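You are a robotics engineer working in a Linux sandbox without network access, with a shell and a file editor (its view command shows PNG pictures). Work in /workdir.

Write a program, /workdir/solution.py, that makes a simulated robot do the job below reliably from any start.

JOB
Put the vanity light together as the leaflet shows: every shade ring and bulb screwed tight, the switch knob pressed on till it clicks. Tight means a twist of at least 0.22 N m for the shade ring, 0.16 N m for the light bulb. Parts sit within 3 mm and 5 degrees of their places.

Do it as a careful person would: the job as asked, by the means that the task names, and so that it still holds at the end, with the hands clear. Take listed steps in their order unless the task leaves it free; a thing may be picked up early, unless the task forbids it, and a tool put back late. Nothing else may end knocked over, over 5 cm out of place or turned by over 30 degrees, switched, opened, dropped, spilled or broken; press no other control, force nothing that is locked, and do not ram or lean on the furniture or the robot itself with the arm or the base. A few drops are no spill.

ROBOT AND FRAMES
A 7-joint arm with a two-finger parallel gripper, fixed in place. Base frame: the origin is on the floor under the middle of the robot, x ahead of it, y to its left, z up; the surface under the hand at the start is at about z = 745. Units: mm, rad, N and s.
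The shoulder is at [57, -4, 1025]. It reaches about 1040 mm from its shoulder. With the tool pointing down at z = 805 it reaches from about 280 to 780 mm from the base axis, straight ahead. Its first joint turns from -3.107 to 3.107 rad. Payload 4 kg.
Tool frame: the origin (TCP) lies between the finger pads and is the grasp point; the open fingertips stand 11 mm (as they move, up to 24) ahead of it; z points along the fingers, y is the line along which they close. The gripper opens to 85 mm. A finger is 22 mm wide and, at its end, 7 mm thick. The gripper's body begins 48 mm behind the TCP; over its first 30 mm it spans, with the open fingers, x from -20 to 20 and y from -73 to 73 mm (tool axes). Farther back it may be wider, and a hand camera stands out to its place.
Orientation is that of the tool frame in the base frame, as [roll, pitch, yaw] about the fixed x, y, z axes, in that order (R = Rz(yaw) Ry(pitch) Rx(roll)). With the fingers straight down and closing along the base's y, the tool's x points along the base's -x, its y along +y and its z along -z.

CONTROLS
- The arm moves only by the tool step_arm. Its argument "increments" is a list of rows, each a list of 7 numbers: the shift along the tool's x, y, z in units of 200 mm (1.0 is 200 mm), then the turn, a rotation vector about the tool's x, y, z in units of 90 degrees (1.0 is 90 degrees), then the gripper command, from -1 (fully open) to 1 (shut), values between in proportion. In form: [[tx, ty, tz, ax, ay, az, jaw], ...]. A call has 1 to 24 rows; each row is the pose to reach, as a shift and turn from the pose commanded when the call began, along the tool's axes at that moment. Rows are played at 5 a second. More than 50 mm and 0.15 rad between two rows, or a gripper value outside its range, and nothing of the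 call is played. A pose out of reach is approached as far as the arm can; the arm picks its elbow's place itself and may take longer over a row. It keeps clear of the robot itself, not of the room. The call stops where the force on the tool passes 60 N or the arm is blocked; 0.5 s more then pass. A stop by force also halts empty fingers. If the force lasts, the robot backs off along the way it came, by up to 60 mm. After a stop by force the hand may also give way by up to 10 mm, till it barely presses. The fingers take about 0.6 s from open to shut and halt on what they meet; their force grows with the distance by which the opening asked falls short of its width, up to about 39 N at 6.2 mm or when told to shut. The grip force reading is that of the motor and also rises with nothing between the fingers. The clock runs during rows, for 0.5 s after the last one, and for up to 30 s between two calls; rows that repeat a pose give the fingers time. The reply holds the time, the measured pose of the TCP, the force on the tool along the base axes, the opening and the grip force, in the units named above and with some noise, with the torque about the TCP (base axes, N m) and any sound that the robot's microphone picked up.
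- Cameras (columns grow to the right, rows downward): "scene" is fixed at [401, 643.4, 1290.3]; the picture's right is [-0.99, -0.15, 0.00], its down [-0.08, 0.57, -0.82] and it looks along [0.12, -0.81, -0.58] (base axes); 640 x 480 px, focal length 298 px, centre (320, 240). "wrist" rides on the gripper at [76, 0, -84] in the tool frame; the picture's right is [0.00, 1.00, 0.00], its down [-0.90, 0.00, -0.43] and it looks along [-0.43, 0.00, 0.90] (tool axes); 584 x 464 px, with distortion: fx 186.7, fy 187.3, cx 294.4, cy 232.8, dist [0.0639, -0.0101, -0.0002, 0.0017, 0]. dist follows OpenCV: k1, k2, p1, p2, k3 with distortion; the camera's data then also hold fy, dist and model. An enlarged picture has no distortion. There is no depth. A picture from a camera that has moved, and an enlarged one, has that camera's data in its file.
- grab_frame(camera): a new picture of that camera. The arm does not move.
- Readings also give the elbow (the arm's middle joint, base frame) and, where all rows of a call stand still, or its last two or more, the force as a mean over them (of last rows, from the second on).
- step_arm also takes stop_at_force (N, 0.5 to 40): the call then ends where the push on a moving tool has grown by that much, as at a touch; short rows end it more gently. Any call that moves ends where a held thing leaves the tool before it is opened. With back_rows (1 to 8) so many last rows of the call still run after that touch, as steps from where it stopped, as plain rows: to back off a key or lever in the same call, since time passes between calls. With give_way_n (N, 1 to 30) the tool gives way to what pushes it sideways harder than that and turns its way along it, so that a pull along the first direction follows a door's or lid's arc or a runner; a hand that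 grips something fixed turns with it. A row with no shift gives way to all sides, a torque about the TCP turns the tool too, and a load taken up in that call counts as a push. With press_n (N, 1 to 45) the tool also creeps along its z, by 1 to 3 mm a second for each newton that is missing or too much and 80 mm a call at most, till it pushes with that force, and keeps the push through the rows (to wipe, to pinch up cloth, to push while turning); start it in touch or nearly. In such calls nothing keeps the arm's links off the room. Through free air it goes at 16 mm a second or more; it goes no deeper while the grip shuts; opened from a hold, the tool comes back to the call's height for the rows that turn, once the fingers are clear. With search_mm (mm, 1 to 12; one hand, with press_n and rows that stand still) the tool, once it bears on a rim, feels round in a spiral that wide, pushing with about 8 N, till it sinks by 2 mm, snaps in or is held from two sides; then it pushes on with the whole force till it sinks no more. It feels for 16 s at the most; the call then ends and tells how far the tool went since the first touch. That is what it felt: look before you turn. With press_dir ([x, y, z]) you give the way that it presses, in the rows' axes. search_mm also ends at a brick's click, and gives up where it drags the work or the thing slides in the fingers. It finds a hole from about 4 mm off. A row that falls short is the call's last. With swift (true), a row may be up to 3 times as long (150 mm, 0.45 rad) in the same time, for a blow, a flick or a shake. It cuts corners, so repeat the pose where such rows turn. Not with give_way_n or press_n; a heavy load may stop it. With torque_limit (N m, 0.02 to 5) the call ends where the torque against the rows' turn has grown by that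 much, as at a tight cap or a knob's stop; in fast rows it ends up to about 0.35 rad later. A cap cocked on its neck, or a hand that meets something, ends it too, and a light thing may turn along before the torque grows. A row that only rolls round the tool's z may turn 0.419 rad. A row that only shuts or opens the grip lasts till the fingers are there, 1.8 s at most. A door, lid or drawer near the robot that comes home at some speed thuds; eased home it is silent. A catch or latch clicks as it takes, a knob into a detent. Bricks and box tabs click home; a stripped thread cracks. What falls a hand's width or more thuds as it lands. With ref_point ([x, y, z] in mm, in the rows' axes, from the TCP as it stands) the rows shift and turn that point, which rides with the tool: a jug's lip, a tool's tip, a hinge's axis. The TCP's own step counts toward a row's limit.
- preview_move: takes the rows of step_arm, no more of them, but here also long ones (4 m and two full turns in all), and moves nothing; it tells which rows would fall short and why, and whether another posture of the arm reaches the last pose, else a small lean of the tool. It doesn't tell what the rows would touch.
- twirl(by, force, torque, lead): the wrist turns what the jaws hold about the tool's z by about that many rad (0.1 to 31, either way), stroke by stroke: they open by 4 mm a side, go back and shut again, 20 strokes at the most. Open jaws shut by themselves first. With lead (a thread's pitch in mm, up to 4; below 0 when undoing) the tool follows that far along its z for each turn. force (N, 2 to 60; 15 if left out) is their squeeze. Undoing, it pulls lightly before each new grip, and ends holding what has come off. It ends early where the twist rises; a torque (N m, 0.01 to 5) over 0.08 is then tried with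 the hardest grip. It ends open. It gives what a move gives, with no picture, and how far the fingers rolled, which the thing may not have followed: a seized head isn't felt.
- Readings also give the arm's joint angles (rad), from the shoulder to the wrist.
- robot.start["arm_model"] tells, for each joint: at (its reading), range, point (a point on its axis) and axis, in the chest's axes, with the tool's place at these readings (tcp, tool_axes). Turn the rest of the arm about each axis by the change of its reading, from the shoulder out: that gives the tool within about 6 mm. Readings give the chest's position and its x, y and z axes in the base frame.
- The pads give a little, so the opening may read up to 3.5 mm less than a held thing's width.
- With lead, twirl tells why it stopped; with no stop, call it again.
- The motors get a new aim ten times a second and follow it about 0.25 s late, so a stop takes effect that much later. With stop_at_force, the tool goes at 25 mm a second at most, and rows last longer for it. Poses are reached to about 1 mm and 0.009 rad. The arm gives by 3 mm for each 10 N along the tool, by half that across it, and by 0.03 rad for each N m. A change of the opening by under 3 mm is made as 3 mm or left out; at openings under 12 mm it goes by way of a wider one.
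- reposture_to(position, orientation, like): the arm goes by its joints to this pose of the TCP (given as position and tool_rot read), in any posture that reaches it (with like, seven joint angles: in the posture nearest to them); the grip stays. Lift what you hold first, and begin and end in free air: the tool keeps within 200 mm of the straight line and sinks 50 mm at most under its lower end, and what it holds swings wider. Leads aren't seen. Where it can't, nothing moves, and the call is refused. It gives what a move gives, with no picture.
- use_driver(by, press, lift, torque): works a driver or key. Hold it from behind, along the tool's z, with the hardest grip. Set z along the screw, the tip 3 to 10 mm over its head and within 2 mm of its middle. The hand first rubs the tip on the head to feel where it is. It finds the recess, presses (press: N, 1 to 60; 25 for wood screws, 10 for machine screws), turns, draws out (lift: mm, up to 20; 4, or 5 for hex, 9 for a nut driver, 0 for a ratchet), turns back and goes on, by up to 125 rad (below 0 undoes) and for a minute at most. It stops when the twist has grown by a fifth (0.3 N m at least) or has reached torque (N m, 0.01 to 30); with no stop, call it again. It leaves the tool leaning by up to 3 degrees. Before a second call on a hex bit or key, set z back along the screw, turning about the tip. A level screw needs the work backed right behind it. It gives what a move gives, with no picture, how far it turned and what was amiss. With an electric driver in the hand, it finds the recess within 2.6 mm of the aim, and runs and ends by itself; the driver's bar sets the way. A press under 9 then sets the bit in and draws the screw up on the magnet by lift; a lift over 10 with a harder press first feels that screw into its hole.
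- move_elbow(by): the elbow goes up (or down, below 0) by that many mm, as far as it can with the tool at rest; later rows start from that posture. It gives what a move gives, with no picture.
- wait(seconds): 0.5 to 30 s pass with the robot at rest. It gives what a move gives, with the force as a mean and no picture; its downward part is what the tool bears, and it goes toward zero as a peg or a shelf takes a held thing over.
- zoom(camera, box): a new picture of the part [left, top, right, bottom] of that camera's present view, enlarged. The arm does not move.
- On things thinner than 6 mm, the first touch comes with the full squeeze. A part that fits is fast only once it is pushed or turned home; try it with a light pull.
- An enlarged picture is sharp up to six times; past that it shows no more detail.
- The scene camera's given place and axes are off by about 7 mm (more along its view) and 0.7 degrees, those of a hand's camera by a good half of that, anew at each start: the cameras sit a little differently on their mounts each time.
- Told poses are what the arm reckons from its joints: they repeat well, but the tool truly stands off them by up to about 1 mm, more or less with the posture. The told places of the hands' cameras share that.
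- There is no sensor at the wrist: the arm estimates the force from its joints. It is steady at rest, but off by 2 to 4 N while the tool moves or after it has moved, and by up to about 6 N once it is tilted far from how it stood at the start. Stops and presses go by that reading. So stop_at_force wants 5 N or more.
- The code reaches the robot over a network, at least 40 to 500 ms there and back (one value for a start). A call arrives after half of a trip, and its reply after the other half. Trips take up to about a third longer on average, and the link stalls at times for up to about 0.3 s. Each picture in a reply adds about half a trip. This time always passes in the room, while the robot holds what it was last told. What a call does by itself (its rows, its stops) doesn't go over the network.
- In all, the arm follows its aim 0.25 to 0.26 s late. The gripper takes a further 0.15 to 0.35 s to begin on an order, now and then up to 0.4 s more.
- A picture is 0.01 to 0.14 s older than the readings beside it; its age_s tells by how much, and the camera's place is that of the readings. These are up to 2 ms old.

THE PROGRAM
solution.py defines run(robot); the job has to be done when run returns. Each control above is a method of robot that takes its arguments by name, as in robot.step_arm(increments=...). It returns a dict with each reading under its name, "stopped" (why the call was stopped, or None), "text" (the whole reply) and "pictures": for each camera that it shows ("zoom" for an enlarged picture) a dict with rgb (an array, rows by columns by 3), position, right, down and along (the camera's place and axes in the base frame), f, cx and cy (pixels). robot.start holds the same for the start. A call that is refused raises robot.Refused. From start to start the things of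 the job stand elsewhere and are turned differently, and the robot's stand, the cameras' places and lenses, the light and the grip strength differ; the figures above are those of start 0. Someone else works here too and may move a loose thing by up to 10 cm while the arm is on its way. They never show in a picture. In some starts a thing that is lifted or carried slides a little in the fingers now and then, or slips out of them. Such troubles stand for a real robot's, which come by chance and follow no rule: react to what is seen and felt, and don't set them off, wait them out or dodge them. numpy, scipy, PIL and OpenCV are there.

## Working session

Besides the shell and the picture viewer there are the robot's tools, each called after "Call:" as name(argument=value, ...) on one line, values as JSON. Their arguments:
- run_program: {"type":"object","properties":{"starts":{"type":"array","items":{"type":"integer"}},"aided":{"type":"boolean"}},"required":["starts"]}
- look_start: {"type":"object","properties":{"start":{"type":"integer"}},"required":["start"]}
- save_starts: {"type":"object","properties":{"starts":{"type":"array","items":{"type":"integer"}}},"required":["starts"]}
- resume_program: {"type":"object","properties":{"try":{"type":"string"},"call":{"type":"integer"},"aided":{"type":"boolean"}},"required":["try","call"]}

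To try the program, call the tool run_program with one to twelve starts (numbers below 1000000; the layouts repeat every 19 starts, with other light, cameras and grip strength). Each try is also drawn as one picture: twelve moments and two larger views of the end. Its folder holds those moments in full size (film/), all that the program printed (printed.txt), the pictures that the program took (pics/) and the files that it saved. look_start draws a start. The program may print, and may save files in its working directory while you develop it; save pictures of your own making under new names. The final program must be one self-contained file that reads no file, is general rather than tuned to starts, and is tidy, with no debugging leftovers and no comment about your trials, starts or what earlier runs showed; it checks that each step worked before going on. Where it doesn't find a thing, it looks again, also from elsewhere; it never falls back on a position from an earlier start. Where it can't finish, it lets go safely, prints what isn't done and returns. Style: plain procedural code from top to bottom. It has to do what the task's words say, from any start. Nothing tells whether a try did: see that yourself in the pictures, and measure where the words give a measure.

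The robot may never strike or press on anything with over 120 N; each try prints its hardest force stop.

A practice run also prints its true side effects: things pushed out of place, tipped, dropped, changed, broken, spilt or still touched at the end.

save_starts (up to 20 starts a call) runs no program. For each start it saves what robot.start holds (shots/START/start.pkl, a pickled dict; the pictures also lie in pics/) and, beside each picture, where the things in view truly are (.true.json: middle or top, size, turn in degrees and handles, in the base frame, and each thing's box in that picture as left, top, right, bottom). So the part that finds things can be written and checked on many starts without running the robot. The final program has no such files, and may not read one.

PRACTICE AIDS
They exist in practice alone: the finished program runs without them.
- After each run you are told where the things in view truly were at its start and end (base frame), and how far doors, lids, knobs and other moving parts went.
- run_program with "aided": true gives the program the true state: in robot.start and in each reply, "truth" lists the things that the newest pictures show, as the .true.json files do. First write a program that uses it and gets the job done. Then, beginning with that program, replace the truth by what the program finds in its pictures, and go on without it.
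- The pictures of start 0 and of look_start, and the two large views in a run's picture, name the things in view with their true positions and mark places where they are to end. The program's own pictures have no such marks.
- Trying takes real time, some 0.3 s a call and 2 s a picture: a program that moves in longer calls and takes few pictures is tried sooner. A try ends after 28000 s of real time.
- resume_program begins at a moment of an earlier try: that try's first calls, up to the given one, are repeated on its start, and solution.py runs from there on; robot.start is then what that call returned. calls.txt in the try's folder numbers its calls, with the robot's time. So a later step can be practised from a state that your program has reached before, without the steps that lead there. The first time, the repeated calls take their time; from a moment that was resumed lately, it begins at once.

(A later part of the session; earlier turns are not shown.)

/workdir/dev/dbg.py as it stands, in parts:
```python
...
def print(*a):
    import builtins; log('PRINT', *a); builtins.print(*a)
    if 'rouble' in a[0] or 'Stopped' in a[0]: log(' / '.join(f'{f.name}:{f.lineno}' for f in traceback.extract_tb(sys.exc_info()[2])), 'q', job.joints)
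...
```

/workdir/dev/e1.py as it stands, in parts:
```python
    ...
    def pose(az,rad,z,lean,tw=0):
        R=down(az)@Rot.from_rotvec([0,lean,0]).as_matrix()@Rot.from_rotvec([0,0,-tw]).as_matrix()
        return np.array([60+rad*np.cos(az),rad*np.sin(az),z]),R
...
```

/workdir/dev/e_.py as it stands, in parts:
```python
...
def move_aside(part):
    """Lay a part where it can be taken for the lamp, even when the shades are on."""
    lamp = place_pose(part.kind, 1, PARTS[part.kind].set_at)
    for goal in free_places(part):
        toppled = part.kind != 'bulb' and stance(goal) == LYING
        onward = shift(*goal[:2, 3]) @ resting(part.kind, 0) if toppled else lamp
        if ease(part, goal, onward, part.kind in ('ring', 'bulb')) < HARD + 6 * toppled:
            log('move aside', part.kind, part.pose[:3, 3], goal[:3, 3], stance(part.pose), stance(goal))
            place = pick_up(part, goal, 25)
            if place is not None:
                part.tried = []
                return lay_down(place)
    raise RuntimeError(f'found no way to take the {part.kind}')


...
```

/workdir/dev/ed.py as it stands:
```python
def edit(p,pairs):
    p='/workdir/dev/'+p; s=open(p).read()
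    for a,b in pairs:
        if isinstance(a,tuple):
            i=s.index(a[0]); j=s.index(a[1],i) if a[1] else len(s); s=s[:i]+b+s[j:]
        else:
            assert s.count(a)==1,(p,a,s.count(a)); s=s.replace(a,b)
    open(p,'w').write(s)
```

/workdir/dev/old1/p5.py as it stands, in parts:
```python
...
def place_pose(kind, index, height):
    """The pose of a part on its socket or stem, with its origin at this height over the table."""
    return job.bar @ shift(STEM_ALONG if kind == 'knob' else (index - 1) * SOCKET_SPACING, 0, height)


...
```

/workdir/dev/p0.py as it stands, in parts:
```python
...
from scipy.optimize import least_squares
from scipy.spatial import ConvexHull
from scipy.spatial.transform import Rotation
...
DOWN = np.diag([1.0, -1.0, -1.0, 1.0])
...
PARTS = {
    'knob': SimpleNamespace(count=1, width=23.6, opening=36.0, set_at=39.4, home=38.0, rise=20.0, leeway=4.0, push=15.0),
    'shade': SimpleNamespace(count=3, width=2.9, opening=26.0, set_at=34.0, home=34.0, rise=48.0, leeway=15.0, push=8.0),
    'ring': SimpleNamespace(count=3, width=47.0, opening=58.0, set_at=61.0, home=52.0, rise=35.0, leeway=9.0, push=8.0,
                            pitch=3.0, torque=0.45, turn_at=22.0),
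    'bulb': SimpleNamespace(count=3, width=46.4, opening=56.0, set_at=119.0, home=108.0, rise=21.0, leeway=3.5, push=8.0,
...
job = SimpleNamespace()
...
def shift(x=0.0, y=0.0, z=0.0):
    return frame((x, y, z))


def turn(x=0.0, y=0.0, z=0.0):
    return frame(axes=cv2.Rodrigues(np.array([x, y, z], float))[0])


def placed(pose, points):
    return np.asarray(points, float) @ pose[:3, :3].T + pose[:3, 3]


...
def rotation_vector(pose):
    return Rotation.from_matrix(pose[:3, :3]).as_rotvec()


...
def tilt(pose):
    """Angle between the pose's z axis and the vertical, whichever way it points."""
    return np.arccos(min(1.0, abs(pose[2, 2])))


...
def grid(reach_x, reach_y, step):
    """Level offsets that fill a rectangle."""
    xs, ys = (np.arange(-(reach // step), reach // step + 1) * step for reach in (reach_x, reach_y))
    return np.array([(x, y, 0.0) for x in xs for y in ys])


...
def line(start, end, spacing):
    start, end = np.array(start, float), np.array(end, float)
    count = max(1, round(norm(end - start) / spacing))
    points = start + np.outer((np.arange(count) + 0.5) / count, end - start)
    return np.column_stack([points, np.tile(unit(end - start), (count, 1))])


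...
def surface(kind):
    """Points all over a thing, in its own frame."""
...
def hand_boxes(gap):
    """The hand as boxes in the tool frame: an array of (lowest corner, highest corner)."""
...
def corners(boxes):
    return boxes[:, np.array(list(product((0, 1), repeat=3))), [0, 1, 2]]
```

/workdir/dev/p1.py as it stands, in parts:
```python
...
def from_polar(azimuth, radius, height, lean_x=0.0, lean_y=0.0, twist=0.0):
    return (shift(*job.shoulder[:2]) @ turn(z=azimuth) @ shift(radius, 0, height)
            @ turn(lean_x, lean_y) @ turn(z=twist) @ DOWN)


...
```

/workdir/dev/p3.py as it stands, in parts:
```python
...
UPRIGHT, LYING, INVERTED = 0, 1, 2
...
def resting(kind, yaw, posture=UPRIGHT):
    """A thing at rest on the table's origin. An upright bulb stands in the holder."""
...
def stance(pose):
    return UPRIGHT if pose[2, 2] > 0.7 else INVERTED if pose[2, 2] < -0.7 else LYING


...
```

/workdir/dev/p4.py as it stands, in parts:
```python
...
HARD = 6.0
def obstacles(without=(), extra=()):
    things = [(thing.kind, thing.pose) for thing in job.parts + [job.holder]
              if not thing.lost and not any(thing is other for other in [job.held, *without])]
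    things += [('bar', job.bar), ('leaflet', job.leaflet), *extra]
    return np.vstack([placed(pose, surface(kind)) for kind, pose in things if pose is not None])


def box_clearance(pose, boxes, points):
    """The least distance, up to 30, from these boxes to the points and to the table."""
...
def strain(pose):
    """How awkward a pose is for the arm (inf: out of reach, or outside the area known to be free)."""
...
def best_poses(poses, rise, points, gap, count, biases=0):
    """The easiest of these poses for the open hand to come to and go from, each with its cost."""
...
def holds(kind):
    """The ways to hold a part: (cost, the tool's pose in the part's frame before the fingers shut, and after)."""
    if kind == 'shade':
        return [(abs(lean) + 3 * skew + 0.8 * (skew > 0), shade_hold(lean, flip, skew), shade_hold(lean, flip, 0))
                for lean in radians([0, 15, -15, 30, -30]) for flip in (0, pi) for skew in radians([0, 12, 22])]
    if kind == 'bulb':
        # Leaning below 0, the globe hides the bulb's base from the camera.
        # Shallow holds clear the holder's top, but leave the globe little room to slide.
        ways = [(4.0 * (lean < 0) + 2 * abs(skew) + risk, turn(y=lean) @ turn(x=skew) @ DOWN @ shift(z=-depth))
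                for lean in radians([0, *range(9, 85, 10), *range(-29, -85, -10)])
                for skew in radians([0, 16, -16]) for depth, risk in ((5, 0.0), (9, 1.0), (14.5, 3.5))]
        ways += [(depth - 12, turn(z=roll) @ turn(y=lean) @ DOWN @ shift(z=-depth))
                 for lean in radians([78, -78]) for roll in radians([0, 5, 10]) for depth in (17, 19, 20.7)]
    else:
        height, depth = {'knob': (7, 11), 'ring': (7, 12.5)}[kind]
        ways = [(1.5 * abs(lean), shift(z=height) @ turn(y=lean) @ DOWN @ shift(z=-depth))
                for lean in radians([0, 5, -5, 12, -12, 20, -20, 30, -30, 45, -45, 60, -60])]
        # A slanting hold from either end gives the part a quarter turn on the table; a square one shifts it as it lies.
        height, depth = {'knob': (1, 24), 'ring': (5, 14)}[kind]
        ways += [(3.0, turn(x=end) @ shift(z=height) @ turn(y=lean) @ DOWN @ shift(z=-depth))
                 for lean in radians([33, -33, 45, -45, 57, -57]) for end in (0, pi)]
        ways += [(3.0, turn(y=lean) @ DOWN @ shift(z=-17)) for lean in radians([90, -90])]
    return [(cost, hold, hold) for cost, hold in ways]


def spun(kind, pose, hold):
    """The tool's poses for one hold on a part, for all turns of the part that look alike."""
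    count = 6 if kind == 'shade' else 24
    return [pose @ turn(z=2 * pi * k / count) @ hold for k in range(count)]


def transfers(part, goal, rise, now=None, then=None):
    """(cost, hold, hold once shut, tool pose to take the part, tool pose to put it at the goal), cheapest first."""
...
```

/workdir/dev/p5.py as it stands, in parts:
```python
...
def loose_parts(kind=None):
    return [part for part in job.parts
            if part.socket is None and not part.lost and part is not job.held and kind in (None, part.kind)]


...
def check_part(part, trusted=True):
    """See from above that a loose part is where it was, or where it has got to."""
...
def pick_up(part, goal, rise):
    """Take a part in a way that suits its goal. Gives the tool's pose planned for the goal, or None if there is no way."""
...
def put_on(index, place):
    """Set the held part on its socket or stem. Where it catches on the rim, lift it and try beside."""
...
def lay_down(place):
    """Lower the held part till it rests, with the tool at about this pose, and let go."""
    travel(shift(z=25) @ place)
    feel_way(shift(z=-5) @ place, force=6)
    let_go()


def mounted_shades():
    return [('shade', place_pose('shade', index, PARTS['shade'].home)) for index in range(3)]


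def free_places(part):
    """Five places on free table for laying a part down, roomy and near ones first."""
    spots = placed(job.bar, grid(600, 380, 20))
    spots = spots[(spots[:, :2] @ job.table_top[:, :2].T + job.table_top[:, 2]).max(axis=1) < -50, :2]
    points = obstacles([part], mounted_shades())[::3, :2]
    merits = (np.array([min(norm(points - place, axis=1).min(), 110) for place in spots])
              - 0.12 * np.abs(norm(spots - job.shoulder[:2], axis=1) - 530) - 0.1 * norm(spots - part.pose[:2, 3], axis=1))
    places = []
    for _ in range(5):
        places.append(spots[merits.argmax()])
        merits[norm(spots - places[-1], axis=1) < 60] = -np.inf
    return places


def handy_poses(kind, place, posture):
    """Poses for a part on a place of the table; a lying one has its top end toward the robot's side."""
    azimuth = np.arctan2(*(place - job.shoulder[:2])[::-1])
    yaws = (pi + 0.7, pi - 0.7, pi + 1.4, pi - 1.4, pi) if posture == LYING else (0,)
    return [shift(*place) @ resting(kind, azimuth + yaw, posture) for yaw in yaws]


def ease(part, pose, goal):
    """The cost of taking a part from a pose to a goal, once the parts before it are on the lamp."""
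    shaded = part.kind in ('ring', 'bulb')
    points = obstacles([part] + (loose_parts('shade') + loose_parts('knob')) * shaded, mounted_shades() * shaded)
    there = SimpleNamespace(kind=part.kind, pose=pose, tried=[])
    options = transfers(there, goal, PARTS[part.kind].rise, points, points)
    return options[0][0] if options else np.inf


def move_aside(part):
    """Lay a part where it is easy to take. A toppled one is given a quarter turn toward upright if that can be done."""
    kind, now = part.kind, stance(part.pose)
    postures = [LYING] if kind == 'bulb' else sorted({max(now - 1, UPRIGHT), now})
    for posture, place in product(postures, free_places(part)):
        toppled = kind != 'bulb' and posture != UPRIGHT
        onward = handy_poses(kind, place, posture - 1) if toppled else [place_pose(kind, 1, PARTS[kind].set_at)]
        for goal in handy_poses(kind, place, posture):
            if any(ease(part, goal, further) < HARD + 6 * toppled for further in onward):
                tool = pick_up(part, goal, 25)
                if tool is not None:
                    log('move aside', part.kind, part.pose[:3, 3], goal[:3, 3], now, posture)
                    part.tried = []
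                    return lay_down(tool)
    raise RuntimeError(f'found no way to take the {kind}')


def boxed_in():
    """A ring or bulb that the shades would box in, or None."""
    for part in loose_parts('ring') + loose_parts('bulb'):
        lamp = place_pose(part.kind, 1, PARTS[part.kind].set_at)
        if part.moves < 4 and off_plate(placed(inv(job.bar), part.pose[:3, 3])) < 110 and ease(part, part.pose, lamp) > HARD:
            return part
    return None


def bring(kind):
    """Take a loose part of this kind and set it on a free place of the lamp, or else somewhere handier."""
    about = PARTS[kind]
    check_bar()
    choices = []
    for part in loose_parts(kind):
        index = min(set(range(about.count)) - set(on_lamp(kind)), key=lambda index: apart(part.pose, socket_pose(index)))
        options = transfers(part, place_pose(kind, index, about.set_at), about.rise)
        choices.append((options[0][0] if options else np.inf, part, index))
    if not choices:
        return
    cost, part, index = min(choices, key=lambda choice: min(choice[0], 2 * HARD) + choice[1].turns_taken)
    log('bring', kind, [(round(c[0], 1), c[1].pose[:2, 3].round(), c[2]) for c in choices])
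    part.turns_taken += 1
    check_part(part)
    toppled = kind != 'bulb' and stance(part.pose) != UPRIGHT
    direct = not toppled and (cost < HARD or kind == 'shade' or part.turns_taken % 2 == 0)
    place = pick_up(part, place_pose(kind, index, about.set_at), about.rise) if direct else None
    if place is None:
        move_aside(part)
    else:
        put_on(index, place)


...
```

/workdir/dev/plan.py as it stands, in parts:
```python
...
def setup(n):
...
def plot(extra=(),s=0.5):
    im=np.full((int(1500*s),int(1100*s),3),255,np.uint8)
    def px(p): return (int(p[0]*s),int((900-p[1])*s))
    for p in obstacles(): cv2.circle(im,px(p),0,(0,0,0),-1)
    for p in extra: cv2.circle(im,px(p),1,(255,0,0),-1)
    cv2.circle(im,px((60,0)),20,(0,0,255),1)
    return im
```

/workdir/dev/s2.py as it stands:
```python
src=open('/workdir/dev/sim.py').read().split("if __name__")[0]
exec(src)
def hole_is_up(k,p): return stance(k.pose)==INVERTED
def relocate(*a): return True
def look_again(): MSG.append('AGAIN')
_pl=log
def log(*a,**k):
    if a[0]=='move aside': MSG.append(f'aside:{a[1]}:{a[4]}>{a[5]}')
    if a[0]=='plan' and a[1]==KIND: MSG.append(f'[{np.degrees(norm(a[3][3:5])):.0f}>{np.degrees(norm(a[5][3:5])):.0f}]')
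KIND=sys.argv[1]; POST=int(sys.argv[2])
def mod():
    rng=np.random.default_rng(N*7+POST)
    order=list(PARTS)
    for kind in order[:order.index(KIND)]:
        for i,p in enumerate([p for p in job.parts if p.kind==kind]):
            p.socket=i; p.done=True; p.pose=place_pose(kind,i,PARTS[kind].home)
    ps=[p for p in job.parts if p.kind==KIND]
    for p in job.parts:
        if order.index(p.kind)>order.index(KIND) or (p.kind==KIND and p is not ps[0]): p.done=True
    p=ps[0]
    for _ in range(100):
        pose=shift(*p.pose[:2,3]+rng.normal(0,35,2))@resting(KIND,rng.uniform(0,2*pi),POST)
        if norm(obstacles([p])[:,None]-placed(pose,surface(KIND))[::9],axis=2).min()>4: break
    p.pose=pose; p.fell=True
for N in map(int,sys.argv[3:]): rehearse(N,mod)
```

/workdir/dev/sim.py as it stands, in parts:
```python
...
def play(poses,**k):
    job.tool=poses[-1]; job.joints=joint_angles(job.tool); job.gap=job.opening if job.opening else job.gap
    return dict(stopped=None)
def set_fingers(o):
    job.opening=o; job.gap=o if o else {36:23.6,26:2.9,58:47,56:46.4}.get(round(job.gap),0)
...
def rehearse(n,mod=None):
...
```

```bash
cd /workdir && cat > dev/s3.py <<'EOF'
src=open('/workdir/dev/s2.py').read().split("for N in map")[0]
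exec(src)
for N in map(int,sys.argv[3:]):
    setup(N); job.robot=SimpleNamespace(Refused=KeyError,start=None); job.oriented=True; job.troubles=0; job.doubted=[]; mod(); play([from_polar(0,450,1050)])
    part=[p for p in job.parts if p.kind==KIND and not p.done][0]
    print(N,part.pose[:3,3], 'nearest',norm(obstacles([part])[:,:2]-part.pose[:2,3],axis=1).min())
    set_fingers(PARTS[KIND].opening)
    print(' picks',[(np.degrees(rotation_vector(h@DOWN)).round().tolist(),round(b[0][0],1)) for c,h,s in holds(KIND) for b in [best_poses(spun(KIND,part.pose,h),25,obstacles(),36,1)] if b])
    for place in free_places(part):
        print('  ',place,norm(obstacles([part])[:,:2]-place,axis=1).min(),[round(ease(part,g,handy_poses(KIND,place,0)[0]),1) for g in handy_poses(KIND,place,1)],[len(transfers(part,g,25)) for g in handy_poses(KIND,place,1)+handy_poses(KIND,place,0)])
EOF
OMP_NUM_THREADS=1 python3 dev/s3.py knob 1 0 2 3 5 8; OMP_NUM_THREADS=1 python3 dev/s3.py knob 2 7 8 10 11
```

```text
0 [ 666.66 -425.93  756.9 ] nearest 48.13677321903592
 picks []
   [ 564.56 -387.81] 73.12361109792101 [inf, 7.3, inf, 7.0, inf] [0, 0, 0, 0, 0, 0]
   [ 649.61 -440.4 ] 63.25790464440003 [inf, 7.5, 8.4, 8.1, 7.5] [0, 0, 0, 0, 0, 0]
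   [ 559.19 -328.05] 58.07753438292647 [7.3, 7.3, inf, 7.2, 6.9] [0, 0, 0, 0, 0, 0]
   [ 548.44 -208.53] 58.00484893523993 [9.5, 7.5, 7.1, 6.8, 6.7] [0, 0, 0, 0, 0, 0]
   [ 533.9  -270.08] 43.92417241506736 [7.7, 8.0, 7.7, 6.8, 6.7] [0, 0, 0, 0, 0, 0]
2 [ 550.33 -160.27  756.9 ] nearest 33.141168748051484
 picks []
   [ 582.52 -146.74] 53.18011846545659 [inf, 8.4, inf, 7.3, inf] [0, 0, 0, 0, 0, 0]
   [ 523.29 -105.61] 52.279775122705814 [inf, inf, inf, inf, inf] [0, 0, 0, 0, 0, 0]
   [ 722.5  -149.38] 63.86019887222404 [6.9, 7.8, 7.8, 7.2, inf] [0, 0, 0, 0, 0, 0]
   [544.41 -46.  ] 38.11823710509188 [inf, inf, inf, inf, inf] [0, 0, 0, 0, 0, 0]
   [529.7  234.33] 58.03447251418771 [inf, 7.8, 6.9, inf, inf] [0, 0, 0, 0, 0, 0]
3 [641.99 -85.21 756.9 ] nearest 17.760286855827843
 picks []
   [719.12 -73.26] 82.70580390758566 [inf, inf, inf, inf, inf] [0, 0, 0, 0, 0, 0]
   [ 500.37 -156.62] 80.17558855412288 [8.3, 8.5, 7.8, 7.5, inf] [0, 0, 0, 0, 0, 0]
   [ 521.28 -216.3 ] 58.76133556630935 [7.6, 7.6, 8.2, inf, 7.7] [0, 0, 0, 0, 0, 0]
   [ 440.07 -137.54] 72.58106321996287 [8.8, 8.9, 8.0, 7.5, inf] [0, 0, 0, 0, 0, 0]
   [ 580.05 -135.39] 39.81851183859799 [inf, 7.6, inf, 10.2, 8.7] [0, 0, 0, 0, 0, 0]
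5 [ 608.2  -191.15  756.9 ] nearest 69.45743032202557
 picks []
   [ 655.04 -209.45] 99.76725832118763 [8.9, 7.5, 7.8, 6.9, inf] [0, 0, 0, 0, 0, 0]
   [ 595.03 -169.46] 61.08651651551261 [inf, 8.7, inf, 7.1, inf] [0, 0, 0, 0, 0, 0]
   [ 715.04 -189.45] 77.76616710344221 [7.1, 7.2, 7.7, 7.1, 6.8] [0, 0, 0, 0, 0, 0]
   [ 535.03 -129.46] 47.18801490201887 [inf, inf, inf, inf, inf] [0, 0, 0, 0, 0, 0]
   [ 715.03 -129.45] 57.40310954828569 [6.9, 7.3, 7.3, 6.8, 6.8] [0, 0, 0, 0, 0, 0]
8 [ 725.36 -297.56  756.9 ] nearest 100.97857530001882
 picks [([166.0, 0.0, 69.0], 2.3), ([158.0, 0.0, 86.0], 0.8), ([158.0, -0.0, -86.0], 0.9)]
   [ 736.28 -254.52] 82.06399941509062 [6.7, 7.0, 8.0, 7.1, 6.9] [0, 0, 0, 0, 0, 0]
   [ 676.03 -273.76] 53.18011846545662 [7.2, 7.4, 9.4, 7.0, 7.0] [0, 0, 0, 0, 0, 0]
   [ 737.28 -174.52] 58.077534382926366 [7.0, 7.4, 7.1, 6.6, inf] [0, 0, 0, 0, 0, 0]
   [ 576.04 -272.5 ] 44.28953036553897 [inf, inf, inf, inf, inf] [0, 0, 3, 0, 0, 0]
   [738.79 -54.53] 58.00484893523984 [inf, inf, 6.6, 6.6, 6.8] [0, 0, 0, 0, 0, 0]
7 [793.06  94.8  756.  ] nearest 16.584825712201265
 picks []
   [ 894.96 -100.13] 109.59617557820044 [6.6, 6.7, inf, inf, 6.5] [0, 0, 0, 0, 0, 0]
   [834.55  99.74] 50.33711788050752 [inf, inf, inf, inf, inf] [0, 0, 0, 0, 0, 0]
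   [ 835.09 -160.26] 73.12361109792106 [inf, inf, inf, inf, inf] [0, 0, 0, 0, 0, 0]
   [ 615.13 -180.71] 55.19636751473376 [7.4, 7.4, inf, 7.1, 7.2] [0, 0, 0, 0, 0, 0]
   [534.3  219.12] 44.6017926152298 [inf, inf, inf, inf, inf] [0, 0, 0, 0, 0, 0]
8 [ 693.63 -310.45  756.  ] nearest 93.84577413598386
 picks [([173.0, 0.0, 51.0], 0.7), ([173.0, -0.0, -51.0], 0.8), ([166.0, 0.0, 69.0], 1.7), ([166.0, -0.0, -69.0], 1.9), ([158.0, -0.0, -86.0], 3.4)]
   [ 736.28 -254.52] 82.06399941509062 [6.7, 7.0, 8.0, 7.1, 6.9] [0, 0, 0, 0, 0, 0]
   [ 676.03 -273.76] 53.18011846545662 [7.2, 7.4, 9.4, 7.0, 7.0] [0, 0, 0, 0, 0, 0]
   [ 576.04 -272.5 ] 44.28953036553897 [inf, inf, inf, inf, inf] [0, 0, 4, 0, 0, 0]
   [ 737.28 -174.52] 58.077534382926366 [7.0, 7.4, 7.1, 6.6, inf] [0, 0, 0, 0, 0, 0]
   [738.79 -54.53] 58.00484893523984 [inf, inf, 6.6, 6.6, 6.8] [0, 0, 0, 0, 0, 0]
10 [357.66  60.07 756.  ] nearest 30.061280316464448
 picks [([173.0, 0.0, 51.0], 0.7), ([173.0, -0.0, -51.0], 1.8), ([166.0, 0.0, 69.0], 1.5)]
   [ 615.05 -120.77] 61.000000000000014 [inf, 7.7, inf, 7.2, inf] [0, 0, 2, 0, 0, 0]
   [535.02 -80.84] 49.230204869211654 [inf, 9.0, inf, 7.8, inf] [2, 0, 2, 0, 0, 0]
   [434.75 239.08] 47.312125931303065 [inf, inf, inf, inf, inf] [0, 0, 0, 0, 0, 0]
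   [494.54 499.13] 73.12361109792106 [7.3, 6.9, 6.7, inf, 6.9] [0, 0, 0, 0, 0, 0]
   [455.  -60.9] 41.49814807274019 [inf, inf, inf, inf, inf] [0, 0, 0, 0, 0, 0]
11 [766.88 246.35 756.  ] nearest 57.661541884476115
 picks [([173.0, 0.0, 51.0], 0.8), ([173.0, -0.0, -51.0], 0.7), ([166.0, 0.0, 69.0], 1.6), ([166.0, -0.0, -69.0], 1.8)]
   [773.83 265.25] 64.0297229812319 [7.3, 6.7, inf, inf, 6.9] [0, 0, 0, 0, 0, 0]
   [731.44 109.68] 63.802063266719294 [8.8, 8.5, inf, 8.9, inf] [0, 0, 0, 0, 0, 0]
   [618.31 109.65] 53.92097955250221 [inf, inf, inf, inf, inf] [0, 0, 0, 0, 0, 0]
   [731.39 307.67] 58.07753438292639 [6.8, 7.2, inf, inf, inf] [0, 0, 0, 0, 0, 0]
   [688.96 350.08] 57.141987414033444 [inf, 7.8, 6.8, 8.7, inf] [0, 0, 0, 0, 0, 0]
```

```bash
cd /workdir && cat > dev/s4.py <<'EOF'
src=open('/workdir/dev/s2.py').read().split("for N in map")[0]
exec(src)
for N in map(int,sys.argv[3:]):
    setup(N); job.robot=SimpleNamespace(Refused=KeyError,start=None); job.oriented=True; job.troubles=0; job.doubted=[]; mod(); play([from_polar(0,450,1050)])
    part=[p for p in job.parts if p.kind==KIND and not p.done][0]
    pts=obstacles()
    for c,h,s in holds(KIND)[-14:]:
        for p in spun(KIND,part.pose,h):
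            b=hand_boxes(36).copy(); b[:,0,2]-=50
            if p[2,2]<-.5 and abs(p[2,1])<.1:
                print(np.degrees(rotation_vector(h@DOWN)).round(), round(np.degrees(tilt(p))),'strain',round(strain(p),1),'table',(placed(p,corners(hand_boxes(36)))[...,2].min(axis=1)-745).min().round(1),[round(box_clearance(p,x[None],pts),1) for x in b])
EOF
OMP_NUM_THREADS=1 python3 dev/s4.py knob 1 5
```

```text
[ 0. 33.  0.] 57 strain inf table 3.3 [3.3, 6.5, 17.9, 25.5, 3.3, 6.5, 17.9, 25.5, 30.0, 24.9, 30.0, 30.0, 30.0, 30.0]
[173.   0.  51.] 57 strain 2.1 table 3.3 [3.3, 6.6, 1.5, 0.0, 3.3, 6.6, 8.6, 3.5, 22.9, 14.6, 30.0, 30.0, 25.1, 5.5]
[  0. -33.   0.] 57 strain inf table -10.9 [3.3, 6.5, 17.9, 25.5, 3.3, 6.5, 17.9, 25.5, 30.0, 30.0, -10.9, 30.0, 30.0, 30.0]
[173.  -0. -51.] 57 strain inf table -10.9 [3.3, 6.6, 8.6, 3.5, 3.3, 6.6, 1.5, 0.0, 22.9, 30.0, -10.9, 9.8, 25.1, 5.5]
[ 0. 45.  0.] 45 strain inf table 4.9 [4.9, 6.5, 27.2, 30.0, 4.9, 6.5, 27.2, 24.3, 30.0, 30.0, 30.0, 30.0, 30.0, 30.0]
[166.   0.  69.] 45 strain 1.5 table 4.9 [4.9, 6.6, 1.5, 0.0, 4.9, 6.6, 17.3, 15.2, 24.6, 30.0, 30.0, 30.0, 30.0, 5.5]
[  0. -45.   0.] 45 strain inf table 4.9 [4.9, 6.5, 27.2, 24.3, 4.9, 6.5, 27.2, 30.0, 30.0, 30.0, 19.0, 30.0, 30.0, 30.0]
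[166.  -0. -69.] 45 strain inf table 4.9 [4.9, 6.6, 17.3, 15.2, 4.9, 6.6, 1.5, 0.0, 24.6, 30.0, 0.0, 30.0, 30.0, 5.5]
[ 0. 57.  0.] 33 strain inf table 6.8 [6.4, 6.8, 28.6, 30.0, 6.4, 6.8, 25.4, 16.7, 30.0, 30.0, 30.0, 30.0, 30.0, 30.0]
[158.   0.  86.] 33 strain 2.3 table 6.8 [6.5, 6.7, 5.5, 0.0, 6.5, 6.7, 23.9, 25.6, 29.4, 30.0, 30.0, 30.0, 30.0, 8.9]
[  0. -57.   0.] 33 strain inf table 6.8 [6.4, 6.8, 25.4, 16.7, 6.4, 6.8, 28.6, 30.0, 30.0, 30.0, 30.0, 30.0, 30.0, 30.0]
[158.  -0. -86.] 33 strain 1.6 table 6.8 [6.5, 6.7, 23.9, 25.6, 6.5, 6.7, 5.5, 0.0, 29.4, 30.0, 27.0, 30.0, 30.0, 8.9]
[ 0. 90.  0.] 0 strain 1.2 table 6.0 [6.0, 6.4, 23.7, 30.0, 6.0, 6.4, 16.8, 0.6, 30.0, 30.0, 30.0, 30.0, 30.0, 26.1]
[ -0. -90.  -0.] 0 strain 0.0 table 6.0 [6.0, 6.4, 16.8, 0.6, 6.0, 6.4, 23.7, 30.0, 30.0, 30.0, 30.0, 30.0, 30.0, 26.1]
```

```bash
cd /workdir && python3 - <<'EOF'
exec(open('dev/ed.py').read())
edit('p5.py',[(("def free_places","def handy_poses"),'''def free_places(part, shun):
    """Places on free table for laying a part down, roomy and near ones first, and none close to the shunned parts."""
    spots = placed(job.bar, grid(600, 380, 20))
    spots = spots[(spots[:, :2] @ job.table_top[:, :2].T + job.table_top[:, 2]).max(axis=1) < -45, :2]
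    points = obstacles([part], mounted_shades())[::3, :2]
    merits = (np.array([min(norm(points - place, axis=1).min(), 130) for place in spots])
              - 0.12 * np.abs(norm(spots - job.shoulder[:2], axis=1) - 530) - 0.1 * norm(spots - part.pose[:2, 3], axis=1))
    for other in shun:
        merits[norm(spots - other.pose[:2, 3], axis=1) < 220] = -np.inf
    places = []
    for _ in range(10):
        places.append(spots[merits.argmax()])
        merits[norm(spots - places[-1], axis=1) < 50] = -np.inf
    return [place for place in places if norm(points - place, axis=1).min() > np.abs(surface(part.kind)).max() + 10]


'''),
(("def move_aside","def boxed_in"),'''def move_aside(part, shun=()):
    """Lay a part where it is easy to take, a toppled one a quarter turn nearer to upright. Tells whether there was a way."""
    kind, now = part.kind, stance(part.pose)
    postures = [LYING] if kind == 'bulb' else sorted({max(now - 1, UPRIGHT), now})
    for posture, place in product(postures, free_places(part, shun)):
        toppled = kind != 'bulb' and posture != UPRIGHT
        onward = handy_poses(kind, place, posture - 1) if toppled else [place_pose(kind, 1, PARTS[kind].set_at)]
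        for goal in handy_poses(kind, place, posture):
            if transfers(part, goal, 25) and any(ease(part, goal, further) < HARD + 6 * toppled for further in onward):
                tool = pick_up(part, goal, 25)
                if tool is not None:
                    log('move aside', part.kind, part.pose[:3, 3], goal[:3, 3], now, posture)
                    part.tried = []
                    lay_down(tool)
                    return True
    return False


def make_room(part):
    """Move a loose neighbour that hinders the hand away from a part."""
    def gap_to(other):
        return norm(placed(other.pose, surface(other.kind))[:, :2] - part.pose[:2, 3], axis=1).min() - 40 * (other.kind == 'shade')

    for other in sorted((other for other in loose_parts() if other is not part and gap_to(other) < 80), key=gap_to):
        check_part(other)
        if move_aside(other, [part]):
            return
    raise RuntimeError(f'found no way to take the {part.kind}')


'''),
("""    if place is None:
        move_aside(part)
    else:
        put_on(index, place)
""","""    if place is not None:
        put_on(index, place)
    elif not move_aside(part):
        make_room(part)
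"""),
("""    check_part(part)
    move_aside(part)
""","""    check_part(part)
    if not move_aside(part):
        make_room(part)
""")])
s=open('dev/s2.py').read()
s=s.replace("""    for p in job.parts:
        if order.index(p.kind)>order.index(KIND) or (p.kind==KIND and p is not ps[0]): p.done=True
""","""    for p in job.parts:
        if order.index(p.kind)>order.index(KIND): p.done=True
""")
open('dev/s2.py','w').write(s)
EOF
export OMP_NUM_THREADS=1
(timeout 500 python3 dev/s2.py knob 1 $(seq 0 18) > /tmp/k1.txt 2>&1;) &
(timeout 500 python3 dev/s2.py knob 2 $(seq 0 18) > /tmp/k2.txt 2>&1); wait; tail -n 30 /tmp/k1.txt /tmp/k2.txt | cut -c1-200
```

```text
==> /tmp/k1.txt <==
0 1s FAIL found no way to take the knob rehearse/next_step/bring/make_room
1 2s [33>57] aside:knob:1>0 [0>0]
2 4s aside:shade:0>0 [0>0] aside:knob:1>1 [45>45] aside:knob:1>0 [0>0]
3 2s FAIL found no way to take the knob rehearse/next_step/bring/make_room
4 1s [33>57] aside:knob:1>0 [5>5]
5 4s aside:shade:0>0 [0>0] aside:knob:1>1 [45>45] aside:knob:1>0 [0>0]
6 2s [0>0] aside:knob:1>1 [33>57] aside:knob:1>0 [0>0]
7 1s [33>57] aside:knob:1>0 [33>33]
8 1s FAIL found no way to take the knob rehearse/next_step/bring/make_room
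9 3s aside:shade:0>0 FAIL found no way to take the knob rehearse/next_step/bring/make_room
10 1s [45>45] aside:knob:1>0 [0>0]
11 2s [0>0] aside:knob:1>1 [33>57] aside:knob:1>0 [0>0]
12 8s aside:bulb:0>1 FAIL found no way to take the knob rehearse/next_step/bring/make_room
13 1s [45>45] aside:knob:1>0 [5>5]
14 1s [45>45] aside:knob:1>0 [0>0]
15 2s [0>0] aside:knob:1>1 [45>45] aside:knob:1>0 [0>0]
16 1s [0>0] aside:knob:1>1 [45>45] aside:knob:1>0 [0>0]
17 1s [45>45] aside:knob:1>0 [0>0]
18 1s [45>45] aside:knob:1>0 [0>0]

==> /tmp/k2.txt <==
0 3s [57>33] aside:knob:2>1 [33>57] aside:knob:1>0 [0>0]
1 3s [57>33] aside:knob:2>1 [45>45] aside:knob:1>0 [0>0]
2 2s [57>33] aside:knob:2>1 [45>45] aside:knob:1>0 [0>0]
3 3s [45>45] aside:knob:2>1 [45>45] aside:knob:1>0 [0>0]
4 2s [57>33] aside:knob:2>1 [45>45] aside:knob:1>0 [5>5]
5 2s [45>45] aside:knob:2>1 [33>57] aside:knob:1>0 [0>0]
6 3s [45>45] aside:knob:2>1 [45>45] aside:knob:1>0 [0>0]
7 3s FAIL found no way to take the knob rehearse/next_step/bring/make_room
8 6s FAIL found no way to take the knob rehearse/next_step/bring/make_room
9 2s [45>45] aside:knob:2>1 [33>57] aside:knob:1>0 [0>0]
10 2s [45>45] aside:knob:2>1 [45>45] aside:knob:1>0 [0>0]
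11 9s [33>33] aside:knob:2>2 [57>33] aside:knob:2>1 [33>57] aside:knob:1>0 [0>0]
12 19s aside:bulb:0>1 [33>33] aside:knob:2>2 [45>45] aside:knob:2>1 [45>45] aside:knob:1>0 [0>0]
13 2s [57>33] aside:knob:2>1 [45>45] aside:knob:1>0 [0>0]
14 2s [45>45] aside:knob:2>1 [45>45] aside:knob:1>0 [0>0]
15 2s [57>33] aside:knob:2>1 [33>57] aside:knob:1>0 [0>0]
16 1s [45>45] aside:knob:2>1 [33>57] aside:knob:1>0 [0>0]
17 1s [45>45] aside:knob:2>1 [33>57] aside:knob:1>0 [0>0]
18 1s [57>33] aside:knob:2>1 [45>45] aside:knob:1>0 [0>0]
```

```bash
cd /workdir && python3 - <<'EOF'
exec(open('dev/ed.py').read())
edit('p5.py',[("""    postures = [LYING] if kind == 'bulb' else sorted({max(now - 1, UPRIGHT), now})
""","""    postures = [LYING] if kind == 'bulb' else [[UPRIGHT], [UPRIGHT, LYING, INVERTED], [LYING, INVERTED]][now]
""")])
EOF
export OMP_NUM_THREADS=1
(timeout 500 python3 dev/s2.py knob 1 0 3 8 9 12 > /tmp/k1.txt 2>&1; timeout 400 python3 dev/s2.py ring 1 8 > /tmp/k2.txt 2>&1 ) &
(timeout 560 python3 dev/sim.py 0 1 2 3 4 5 6 7 8 9 10 11 12 13 14 15 16 17 18 > /tmp/k3.txt 2>&1); wait; tail -n 30 /tmp/k1.txt /tmp/k2.txt /tmp/k3.txt | cut -c1-250
```

```text
==> /tmp/k1.txt <==
0 2s FAIL found no way to take the knob rehearse/next_step/bring/make_room
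3 2s FAIL found no way to take the knob rehearse/next_step/bring/make_room
8 5s FAIL found no way to take the knob rehearse/next_step/bring/make_room
9 6s aside:shade:0>0 FAIL found no way to take the knob rehearse/next_step/bring/make_room
12 14s aside:bulb:0>1 FAIL found no way to take the knob rehearse/next_step/bring/make_room

==> /tmp/k2.txt <==
8 14s [0>0] [0>0] aside:bulb:1>1 FAIL found no way to take the ring rehearse/next_step/bring/make_room

==> /tmp/k3.txt <==
0 33s k1.1 (s601,20) (s486,20) (s777,20) r0.3 r0.3 r0.3 b2.5 (h49,0,5) b6.4 (h79,0,9) aside:bulb b3.3 (h69,0,5) b9.1 (h79,0,15) aside:bulb b2.7 (h49,0,5)
1 24s k0.2 (s750,20) (s482,20) (s888,35) r0.3 r0.4 r0.3 b3.3 (h39,0,5) b8.2 (h79,0,9) aside:bulb b3.1 (h59,0,5) b9.6 (h78,-7,17) aside:bulb b3.0 (h59,0,5)
2 25s k0.2 (h39,0,5) aside:bulb (s573,20) (s763,20) (s395,20) r0.3 r0.3 r0.3 b0.7 (h0,0,5) b3.3 (h39,-15,5) b3.7 (h69,0,5)
3 24s k0.3 (s733,20) (s630,20) (s830,25) r0.3 r0.3 r0.3 b3.3 (h49,0,5) b4.9 (h69,14,5) b5.4 (h69,-14,9)
4 23s k0.6 (s750,20) (s532,20) (s800,20) r0.3 r0.3 r0.3 b0.7 (h0,0,5) b3.5 (h69,0,5) b4.0 (h69,0,5)
5 39s k0.2 (h79,0,9) aside:bulb (s466,20) (s696,20) (s863,32) r0.3 r0.3 r0.3 b0.7 (h0,0,5) b2.9 (h59,0,5) b3.4 (h49,0,5)
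6 21s k0.3 (s446,20) (s609,20) (s811,20) r0.3 r0.6 r0.3 b2.9 (h59,0,5) b3.0 (h59,0,5) b6.5 (h79,0,9) aside:bulb b3.0 (h59,0,5)
7 3s k1.4 (h49,-15,5) aside:bulb FAIL found no way to take the bulb rehearse/next_step/make_room
8 22s k0.7 (h78,0,21) aside:bulb (s729,20) (s563,20) (s450,20) r0.3 r0.3 r0.3 b2.4 (h49,0,5) b3.5 (h59,0,5) b4.3 (h49,-15,5)
9 14s k0.3 (s474,20) (s753,20) (s922,42) r0.3 r0.6 r0.3 b2.8 (h59,0,5) lean1.8 b4.2 (h69,0,5) b6.3 (h79,0,9) aside:bulb b2.9 (h59,0,5)
10 26s k0.2 (s745,20) (s473,20) (s893,42) r0.3 r0.3 r0.3 b0.7 (h0,0,5) b2.8 (h49,0,5) b9.6 (h78,13,9) aside:bulb b2.9 (h59,0,5)
11 21s k0.8 (s612,20) (s594,20) (s787,20) r0.3 r0.3 r0.3 b0.7 (h0,0,5) b2.4 (h39,0,5) b3.6 (h69,0,5)
12 21s k0.2 (s487,20) (s787,20) (s894,42) r0.3 r0.3 r0.3 b0.7 (h0,0,5) b2.5 (h49,0,5) b12.5 (h79,0,15) aside:bulb b2.9 (h59,0,5)
13 14s k2.5 (s664,20) (s573,20) (s881,32) r0.3 r0.3 r0.4 b2.8 (h49,0,5) b3.3 (h39,0,5) b5.4 (h69,-14,9)
14 16s k0.2 (s413,20) (s693,20) (s827,20) r0.3 r0.3 r0.3 b0.7 (h0,0,5) b4.1 (h69,-14,5) b4.6 (h69,0,5)
15 24s k0.2 (h59,-15,15) aside:bulb (s604,20) (s408,20) (s858,32) r0.3 r0.3 r0.3 b0.7 (h0,0,5) b2.4 (h39,0,5) b3.3 (h49,15,5)
16 18s k0.2 (h79,0,9) aside:bulb (s404,20) (s724,20) (s887,35) r0.3 r0.3 r0.3 b2.5 (h49,0,5) b4.2 (h69,0,5) binf (h78,-3,19) aside:bulb b3.0 (h59,0,5)
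17 13s k0.3 (s734,20) (s455,20) (s839,32) r0.3 r0.3 r0.3 b2.9 (h49,0,5) b4.1 (h19,0,5) b5.6 (h69,0,9)
18 21s k0.2 (h79,0,15) aside:bulb (s373,20) (s708,20) (s815,20) r0.3 r0.3 r0.3 b2.7 (h59,0,5) b2.8 (h49,0,5) b10.4 (h79,0,5) aside:bulb b2.6 (h49,0,5)
```

```bash
cd /workdir && cat > dev/s5.py <<'EOF'
exec(open('/workdir/dev/sim.py').read().split("if __name__")[0])
_mr=make_room
def make_room(part):
    print('stuck',part.kind,part.pose[:3,3], ease(part,part.pose,place_pose(part.kind,1,PARTS[part.kind].set_at)))
    fp=free_places(part,())
    for place in fp:
        print(place, norm(obstacles([part],mounted_shades())[:,:2]-place,axis=1).min().round(),[(len(transfers(part,g,25)),round(ease(part,g,place_pose(part.kind,1,PARTS[part.kind].set_at)),1)) for g in handy_poses(part.kind,place,1)])
    cv2.imwrite('/workdir/v/a.jpg',plot([[*p,0] for p in fp]+list(placed(part.pose,surface(part.kind))),s=.7))
    raise RuntimeError('x')
rehearse(int(sys.argv[1]))
EOF
OMP_NUM_THREADS=1 python3 dev/s5.py 7
```

```text
stuck bulb [611.92  -6.42 768.51] inf
7 3s k1.4 (h49,-15,5) aside:bulb FAIL x rehearse/next_step/make_room
```

View /workdir/v/a.jpg

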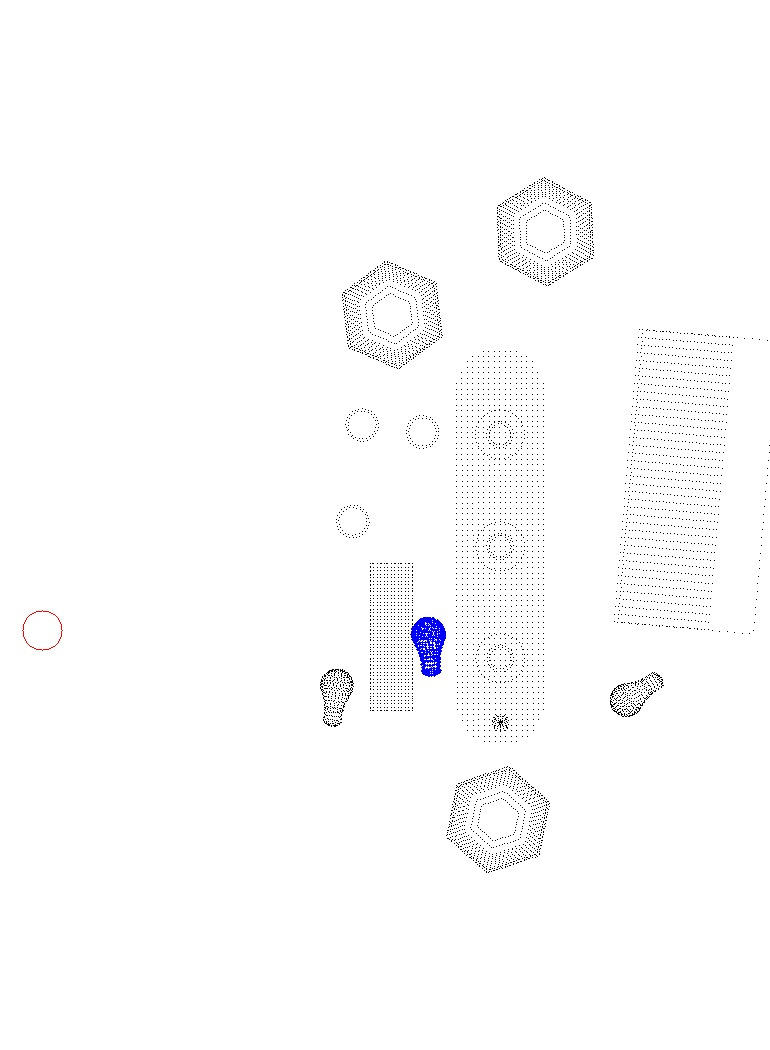

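```bash
cd /workdir && python3 - <<'EOF'
exec(open('dev/ed.py').read())
edit('p5.py',[(("def free_places","def ease"),'''def free_places(part, shun):
    """Places on free table for laying a part down, roomy and near ones first, and none close to the shunned parts."""
    spots = placed(job.bar, grid(600, 380, 20))[:, :2]
    inside = -(spots @ job.table_top[:, :2].T + job.table_top[:, 2]).max(axis=1)
    spots, inside = spots[inside > 25], inside[inside > 25]
    points = obstacles([part], mounted_shades())[::3, :2]
    room = np.minimum([norm(points - spot, axis=1).min() for spot in spots], np.minimum(2 * inside, 130))
    merits = room - 0.12 * np.abs(norm(spots - job.shoulder[:2], axis=1) - 530) - 0.1 * norm(spots - part.pose[:2, 3], axis=1)
    for other in shun:
        merits[norm(spots - other.pose[:2, 3], axis=1) < 220] = -np.inf
    places = []
    while len(places) < 10 and np.isfinite(merits).any():
        places.append(spots[merits.argmax()])
        merits[norm(spots - places[-1], axis=1) < 50] = -np.inf
    return places


def handy_poses(part, place, posture):
    """The poses on a place of the table that leave a part room; a lying one has its top end toward the robot's side."""
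    azimuth = np.arctan2(*(place - job.shoulder[:2])[::-1])
    yaws = (pi + 0.7, pi - 0.7, pi + 1.4, pi - 1.4, pi) if posture == LYING else (0,)
    poses = [shift(*place) @ resting(part.kind, azimuth + yaw, posture) for yaw in yaws]
    others = KDTree(obstacles([part])[:, :2])
    return [pose for pose in poses if others.query(placed(pose, surface(part.kind))[:, :2])[0].min() > 10]


'''),
("handy_poses(kind, place, posture - 1)","handy_poses(part, place, posture - 1)"),
("handy_poses(kind, place, posture):\n            if","handy_poses(part, place, posture):\n            if")])
edit('p0.py',[("import ConvexHull","import ConvexHull, KDTree")])
EOF
export OMP_NUM_THREADS=1
(timeout 500 python3 dev/s2.py knob 1 $(seq 0 18) > /tmp/k1.txt 2>&1; timeout 400 python3 dev/s2.py ring 1 1 3 8 9 10 > /tmp/k2.txt 2>&1 ) &
(timeout 560 python3 dev/sim.py 7 0 1 2 5 6 8 9 10 12 15 16 18 > /tmp/k3.txt 2>&1); wait; tail -n 30 /tmp/k1.txt /tmp/k2.txt /tmp/k3.txt | cut -c1-250
```

```text
==> /tmp/k1.txt <==
0 1s FAIL found no way to take the knob rehearse/next_step/bring/make_room
1 1s [33>57] aside:knob:1>0 [0>0]
2 3s aside:shade:0>0 [0>0] aside:knob:1>1 [45>45] aside:knob:1>0 [0>0]
3 3s aside:shade:0>0 FAIL found no way to take the knob rehearse/next_step/bring/make_room
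4 1s [33>57] aside:knob:1>0 [0>0]
5 3s aside:shade:0>0 [0>0] aside:knob:1>1 [45>45] aside:knob:1>0 [0>0]
6 1s [0>0] aside:knob:1>1 [33>57] aside:knob:1>0 [0>0]
7 1s [33>57] aside:knob:1>0 [33>33]
8 2s FAIL found no way to take the knob rehearse/next_step/bring/make_room
9 3s aside:shade:0>0 FAIL found no way to take the knob rehearse/next_step/bring/make_room
10 1s [45>45] aside:knob:1>0 [0>0]
11 1s [0>0] aside:knob:1>1 [33>57] aside:knob:1>0 [0>0]
12 6s aside:bulb:0>1 FAIL found no way to take the knob rehearse/next_step/bring/make_room
13 1s [45>45] aside:knob:1>0 [5>5]
14 1s [33>57] aside:knob:1>0 [0>0]
15 1s [0>0] aside:knob:1>1 [45>45] aside:knob:1>0 REPOST REPOST [0>0]
16 1s [0>0] aside:knob:1>1 [45>45] aside:knob:1>0 [0>0]
17 1s [45>45] aside:knob:1>0 [0>0]
18 1s [45>45] aside:knob:1>0 [0>0]

==> /tmp/k2.txt <==
1 4s [0>0] [0>0] [0>15] aside:ring:1>1 [30>60] aside:ring:1>0 [0>0]
3 5s [0>0] [0>0] [0>15] aside:ring:1>1 [30>60] aside:ring:1>0 [0>0]
8 10s [0>0] [0>0] aside:bulb:1>1 FAIL found no way to take the ring rehearse/next_step/bring/make_room
9 4s [0>0] [5>5] [0>15] aside:ring:1>1 [45>45] aside:ring:1>0 [12>12]
10 5s [0>0] [0>0] [15>0] aside:ring:1>1 [45>45] aside:ring:1>0 [0>0]

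==> /tmp/k3.txt <==
7 21s k1.4 (h79,0,5) aside:bulb (h78,-3,19) aside:bulb (s666,20) (s616,20) (s858,32) r0.3 r0.6 r0.3 b2.8 (h59,0,5) b3.0 (h49,0,5) b3.2 (h39,0,5)
0 17s k1.1 (s601,20) (s486,20) (s777,20) r0.3 r0.3 r0.3 b2.5 (h49,0,5) b6.4 (h79,0,9) aside:bulb b3.3 (h69,0,5) b9.1 (h79,0,15) aside:bulb b2.7 (h49,0,5)
1 17s k0.2 (s750,20) (s482,20) (s888,35) r0.3 r0.4 r0.3 b3.3 (h39,0,5) b8.2 (h79,0,9) aside:bulb b3.2 (h59,0,5) b9.6 (h78,-7,17) aside:bulb b3.1 (h59,0,5)
2 15s k0.2 (h79,0,5) aside:bulb (s573,20) (s763,20) (s395,20) r0.3 r0.3 r0.3 b0.7 (h0,0,5) b3.7 (h69,0,5) b4.3 (h29,-16,5)
5 24s k0.2 (h79,0,9) aside:bulb (s466,20) (s696,20) (s863,32) r0.3 r0.3 r0.3 b0.7 (h0,0,5) b2.9 (h59,0,5) b3.4 (h49,0,5)
6 15s k0.3 (s446,20) (s609,20) (s811,20) r0.3 r0.6 r0.3 b2.9 (h59,0,5) b3.0 (h59,0,5) b6.5 (h79,0,9) aside:bulb b3.0 (h59,0,5)
8 18s k0.7 (h78,0,21) aside:bulb (s729,20) (s563,20) (s450,20) r0.3 r0.3 r0.3 b2.4 (h49,0,5) b3.5 (h59,0,5) b4.3 (h49,-15,5)
9 11s k0.3 (s474,20) (s753,20) (s922,42) r0.3 r0.6 r0.3 b2.8 (h59,0,5) lean1.8 b4.2 (h69,0,5) b6.3 (h79,0,9) aside:bulb b2.9 (h59,0,5)
10 21s k0.2 (s745,20) (s473,20) (s893,42) r0.3 r0.3 r0.3 b0.7 (h0,0,5) b2.8 (h49,0,5) b9.6 (h78,13,9) aside:bulb b3.0 (h59,0,5)
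12 19s k0.2 (s487,20) (s787,20) (s894,42) r0.3 r0.3 r0.3 b0.7 (h0,0,5) b2.5 (h49,0,5) b12.5 (h79,0,15) aside:bulb b2.9 (h59,0,5)
15 24s k0.2 (h69,0,15) aside:bulb (s604,20) (s408,20) (s858,32) r0.3 r0.3 r0.3 b0.7 (h0,0,5) b3.4 (h49,15,5) b3.4 (h69,0,5)
16 16s k0.2 (h79,0,9) aside:bulb (s404,20) (s724,20) (s887,35) r0.3 r0.3 r0.3 b2.5 (h49,0,5) b4.2 (h69,0,5) binf (h78,-3,19) aside:bulb b3.2 (h59,0,5)
18 19s k0.2 (h79,0,15) aside:bulb (s373,20) (s708,20) (s815,20) r0.3 r0.3 r0.3 b2.7 (h59,0,5) b2.8 (h49,0,5) b10.4 (h79,0,5) aside:bulb b2.5 (h49,0,5)
```

```bash
cd /workdir && python3 - <<'EOF'
exec(open('dev/ed.py').read())
edit('p4.py',[("""        ways += [(3.0, turn(y=lean) @ DOWN @ shift(z=-17)) for lean in radians([90, -90])]
""","""        twists = (0, 90, 180, 270) if kind == 'knob' else (0, 180)
        ways += [(3.0, turn(y=pi / 2) @ turn(z=twist) @ DOWN @ shift(z=-17)) for twist in radians(twists)]
""")])
EOF
cat > dev/s5.py <<'EOF'
src=open('/workdir/dev/s2.py').read().split("for N in map")[0]
exec(src)
IM=[]
_mr=make_room
def make_room(part):
    try: _mr(part)
    except RuntimeError:
        fp=free_places(part,())
        print(' picks',[(np.degrees(rotation_vector(h@DOWN)).round().tolist(),round(b[0][0],1)) for c,h,s in holds(KIND) for b in [best_poses(spun(KIND,part.pose,h),25,obstacles(),PARTS[KIND].opening,1)] if b])
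        IM.append(plot([[*p,0] for p in fp]+list(placed(part.pose,surface(part.kind)))+list(placed(part.pose,line((0,0,0),(0,0,60),2)[:,:3])),s=.45)); raise
for N in map(int,sys.argv[3:]): rehearse(N,mod)
if IM: cv2.imwrite('/workdir/v/a.jpg',np.hstack(IM))
EOF
OMP_NUM_THREADS=1 python3 dev/s5.py knob 1 0 3 8 9 12
```

```text
0 1s [15>0] aside:knob:1>1 [45>45] aside:knob:1>0 [0>0]
3 1s [15>0] aside:knob:1>1 [33>57] aside:knob:1>0 [0>0]
8 1s [15>0] aside:knob:1>1 [45>45] aside:knob:1>0 [5>5]
 picks []
9 3s aside:shade:0>0 FAIL found no way to take the knob rehearse/next_step/bring/make_room/make_room
 picks []
12 7s aside:bulb:0>1 FAIL found no way to take the knob rehearse/next_step/bring/make_room/make_room
```

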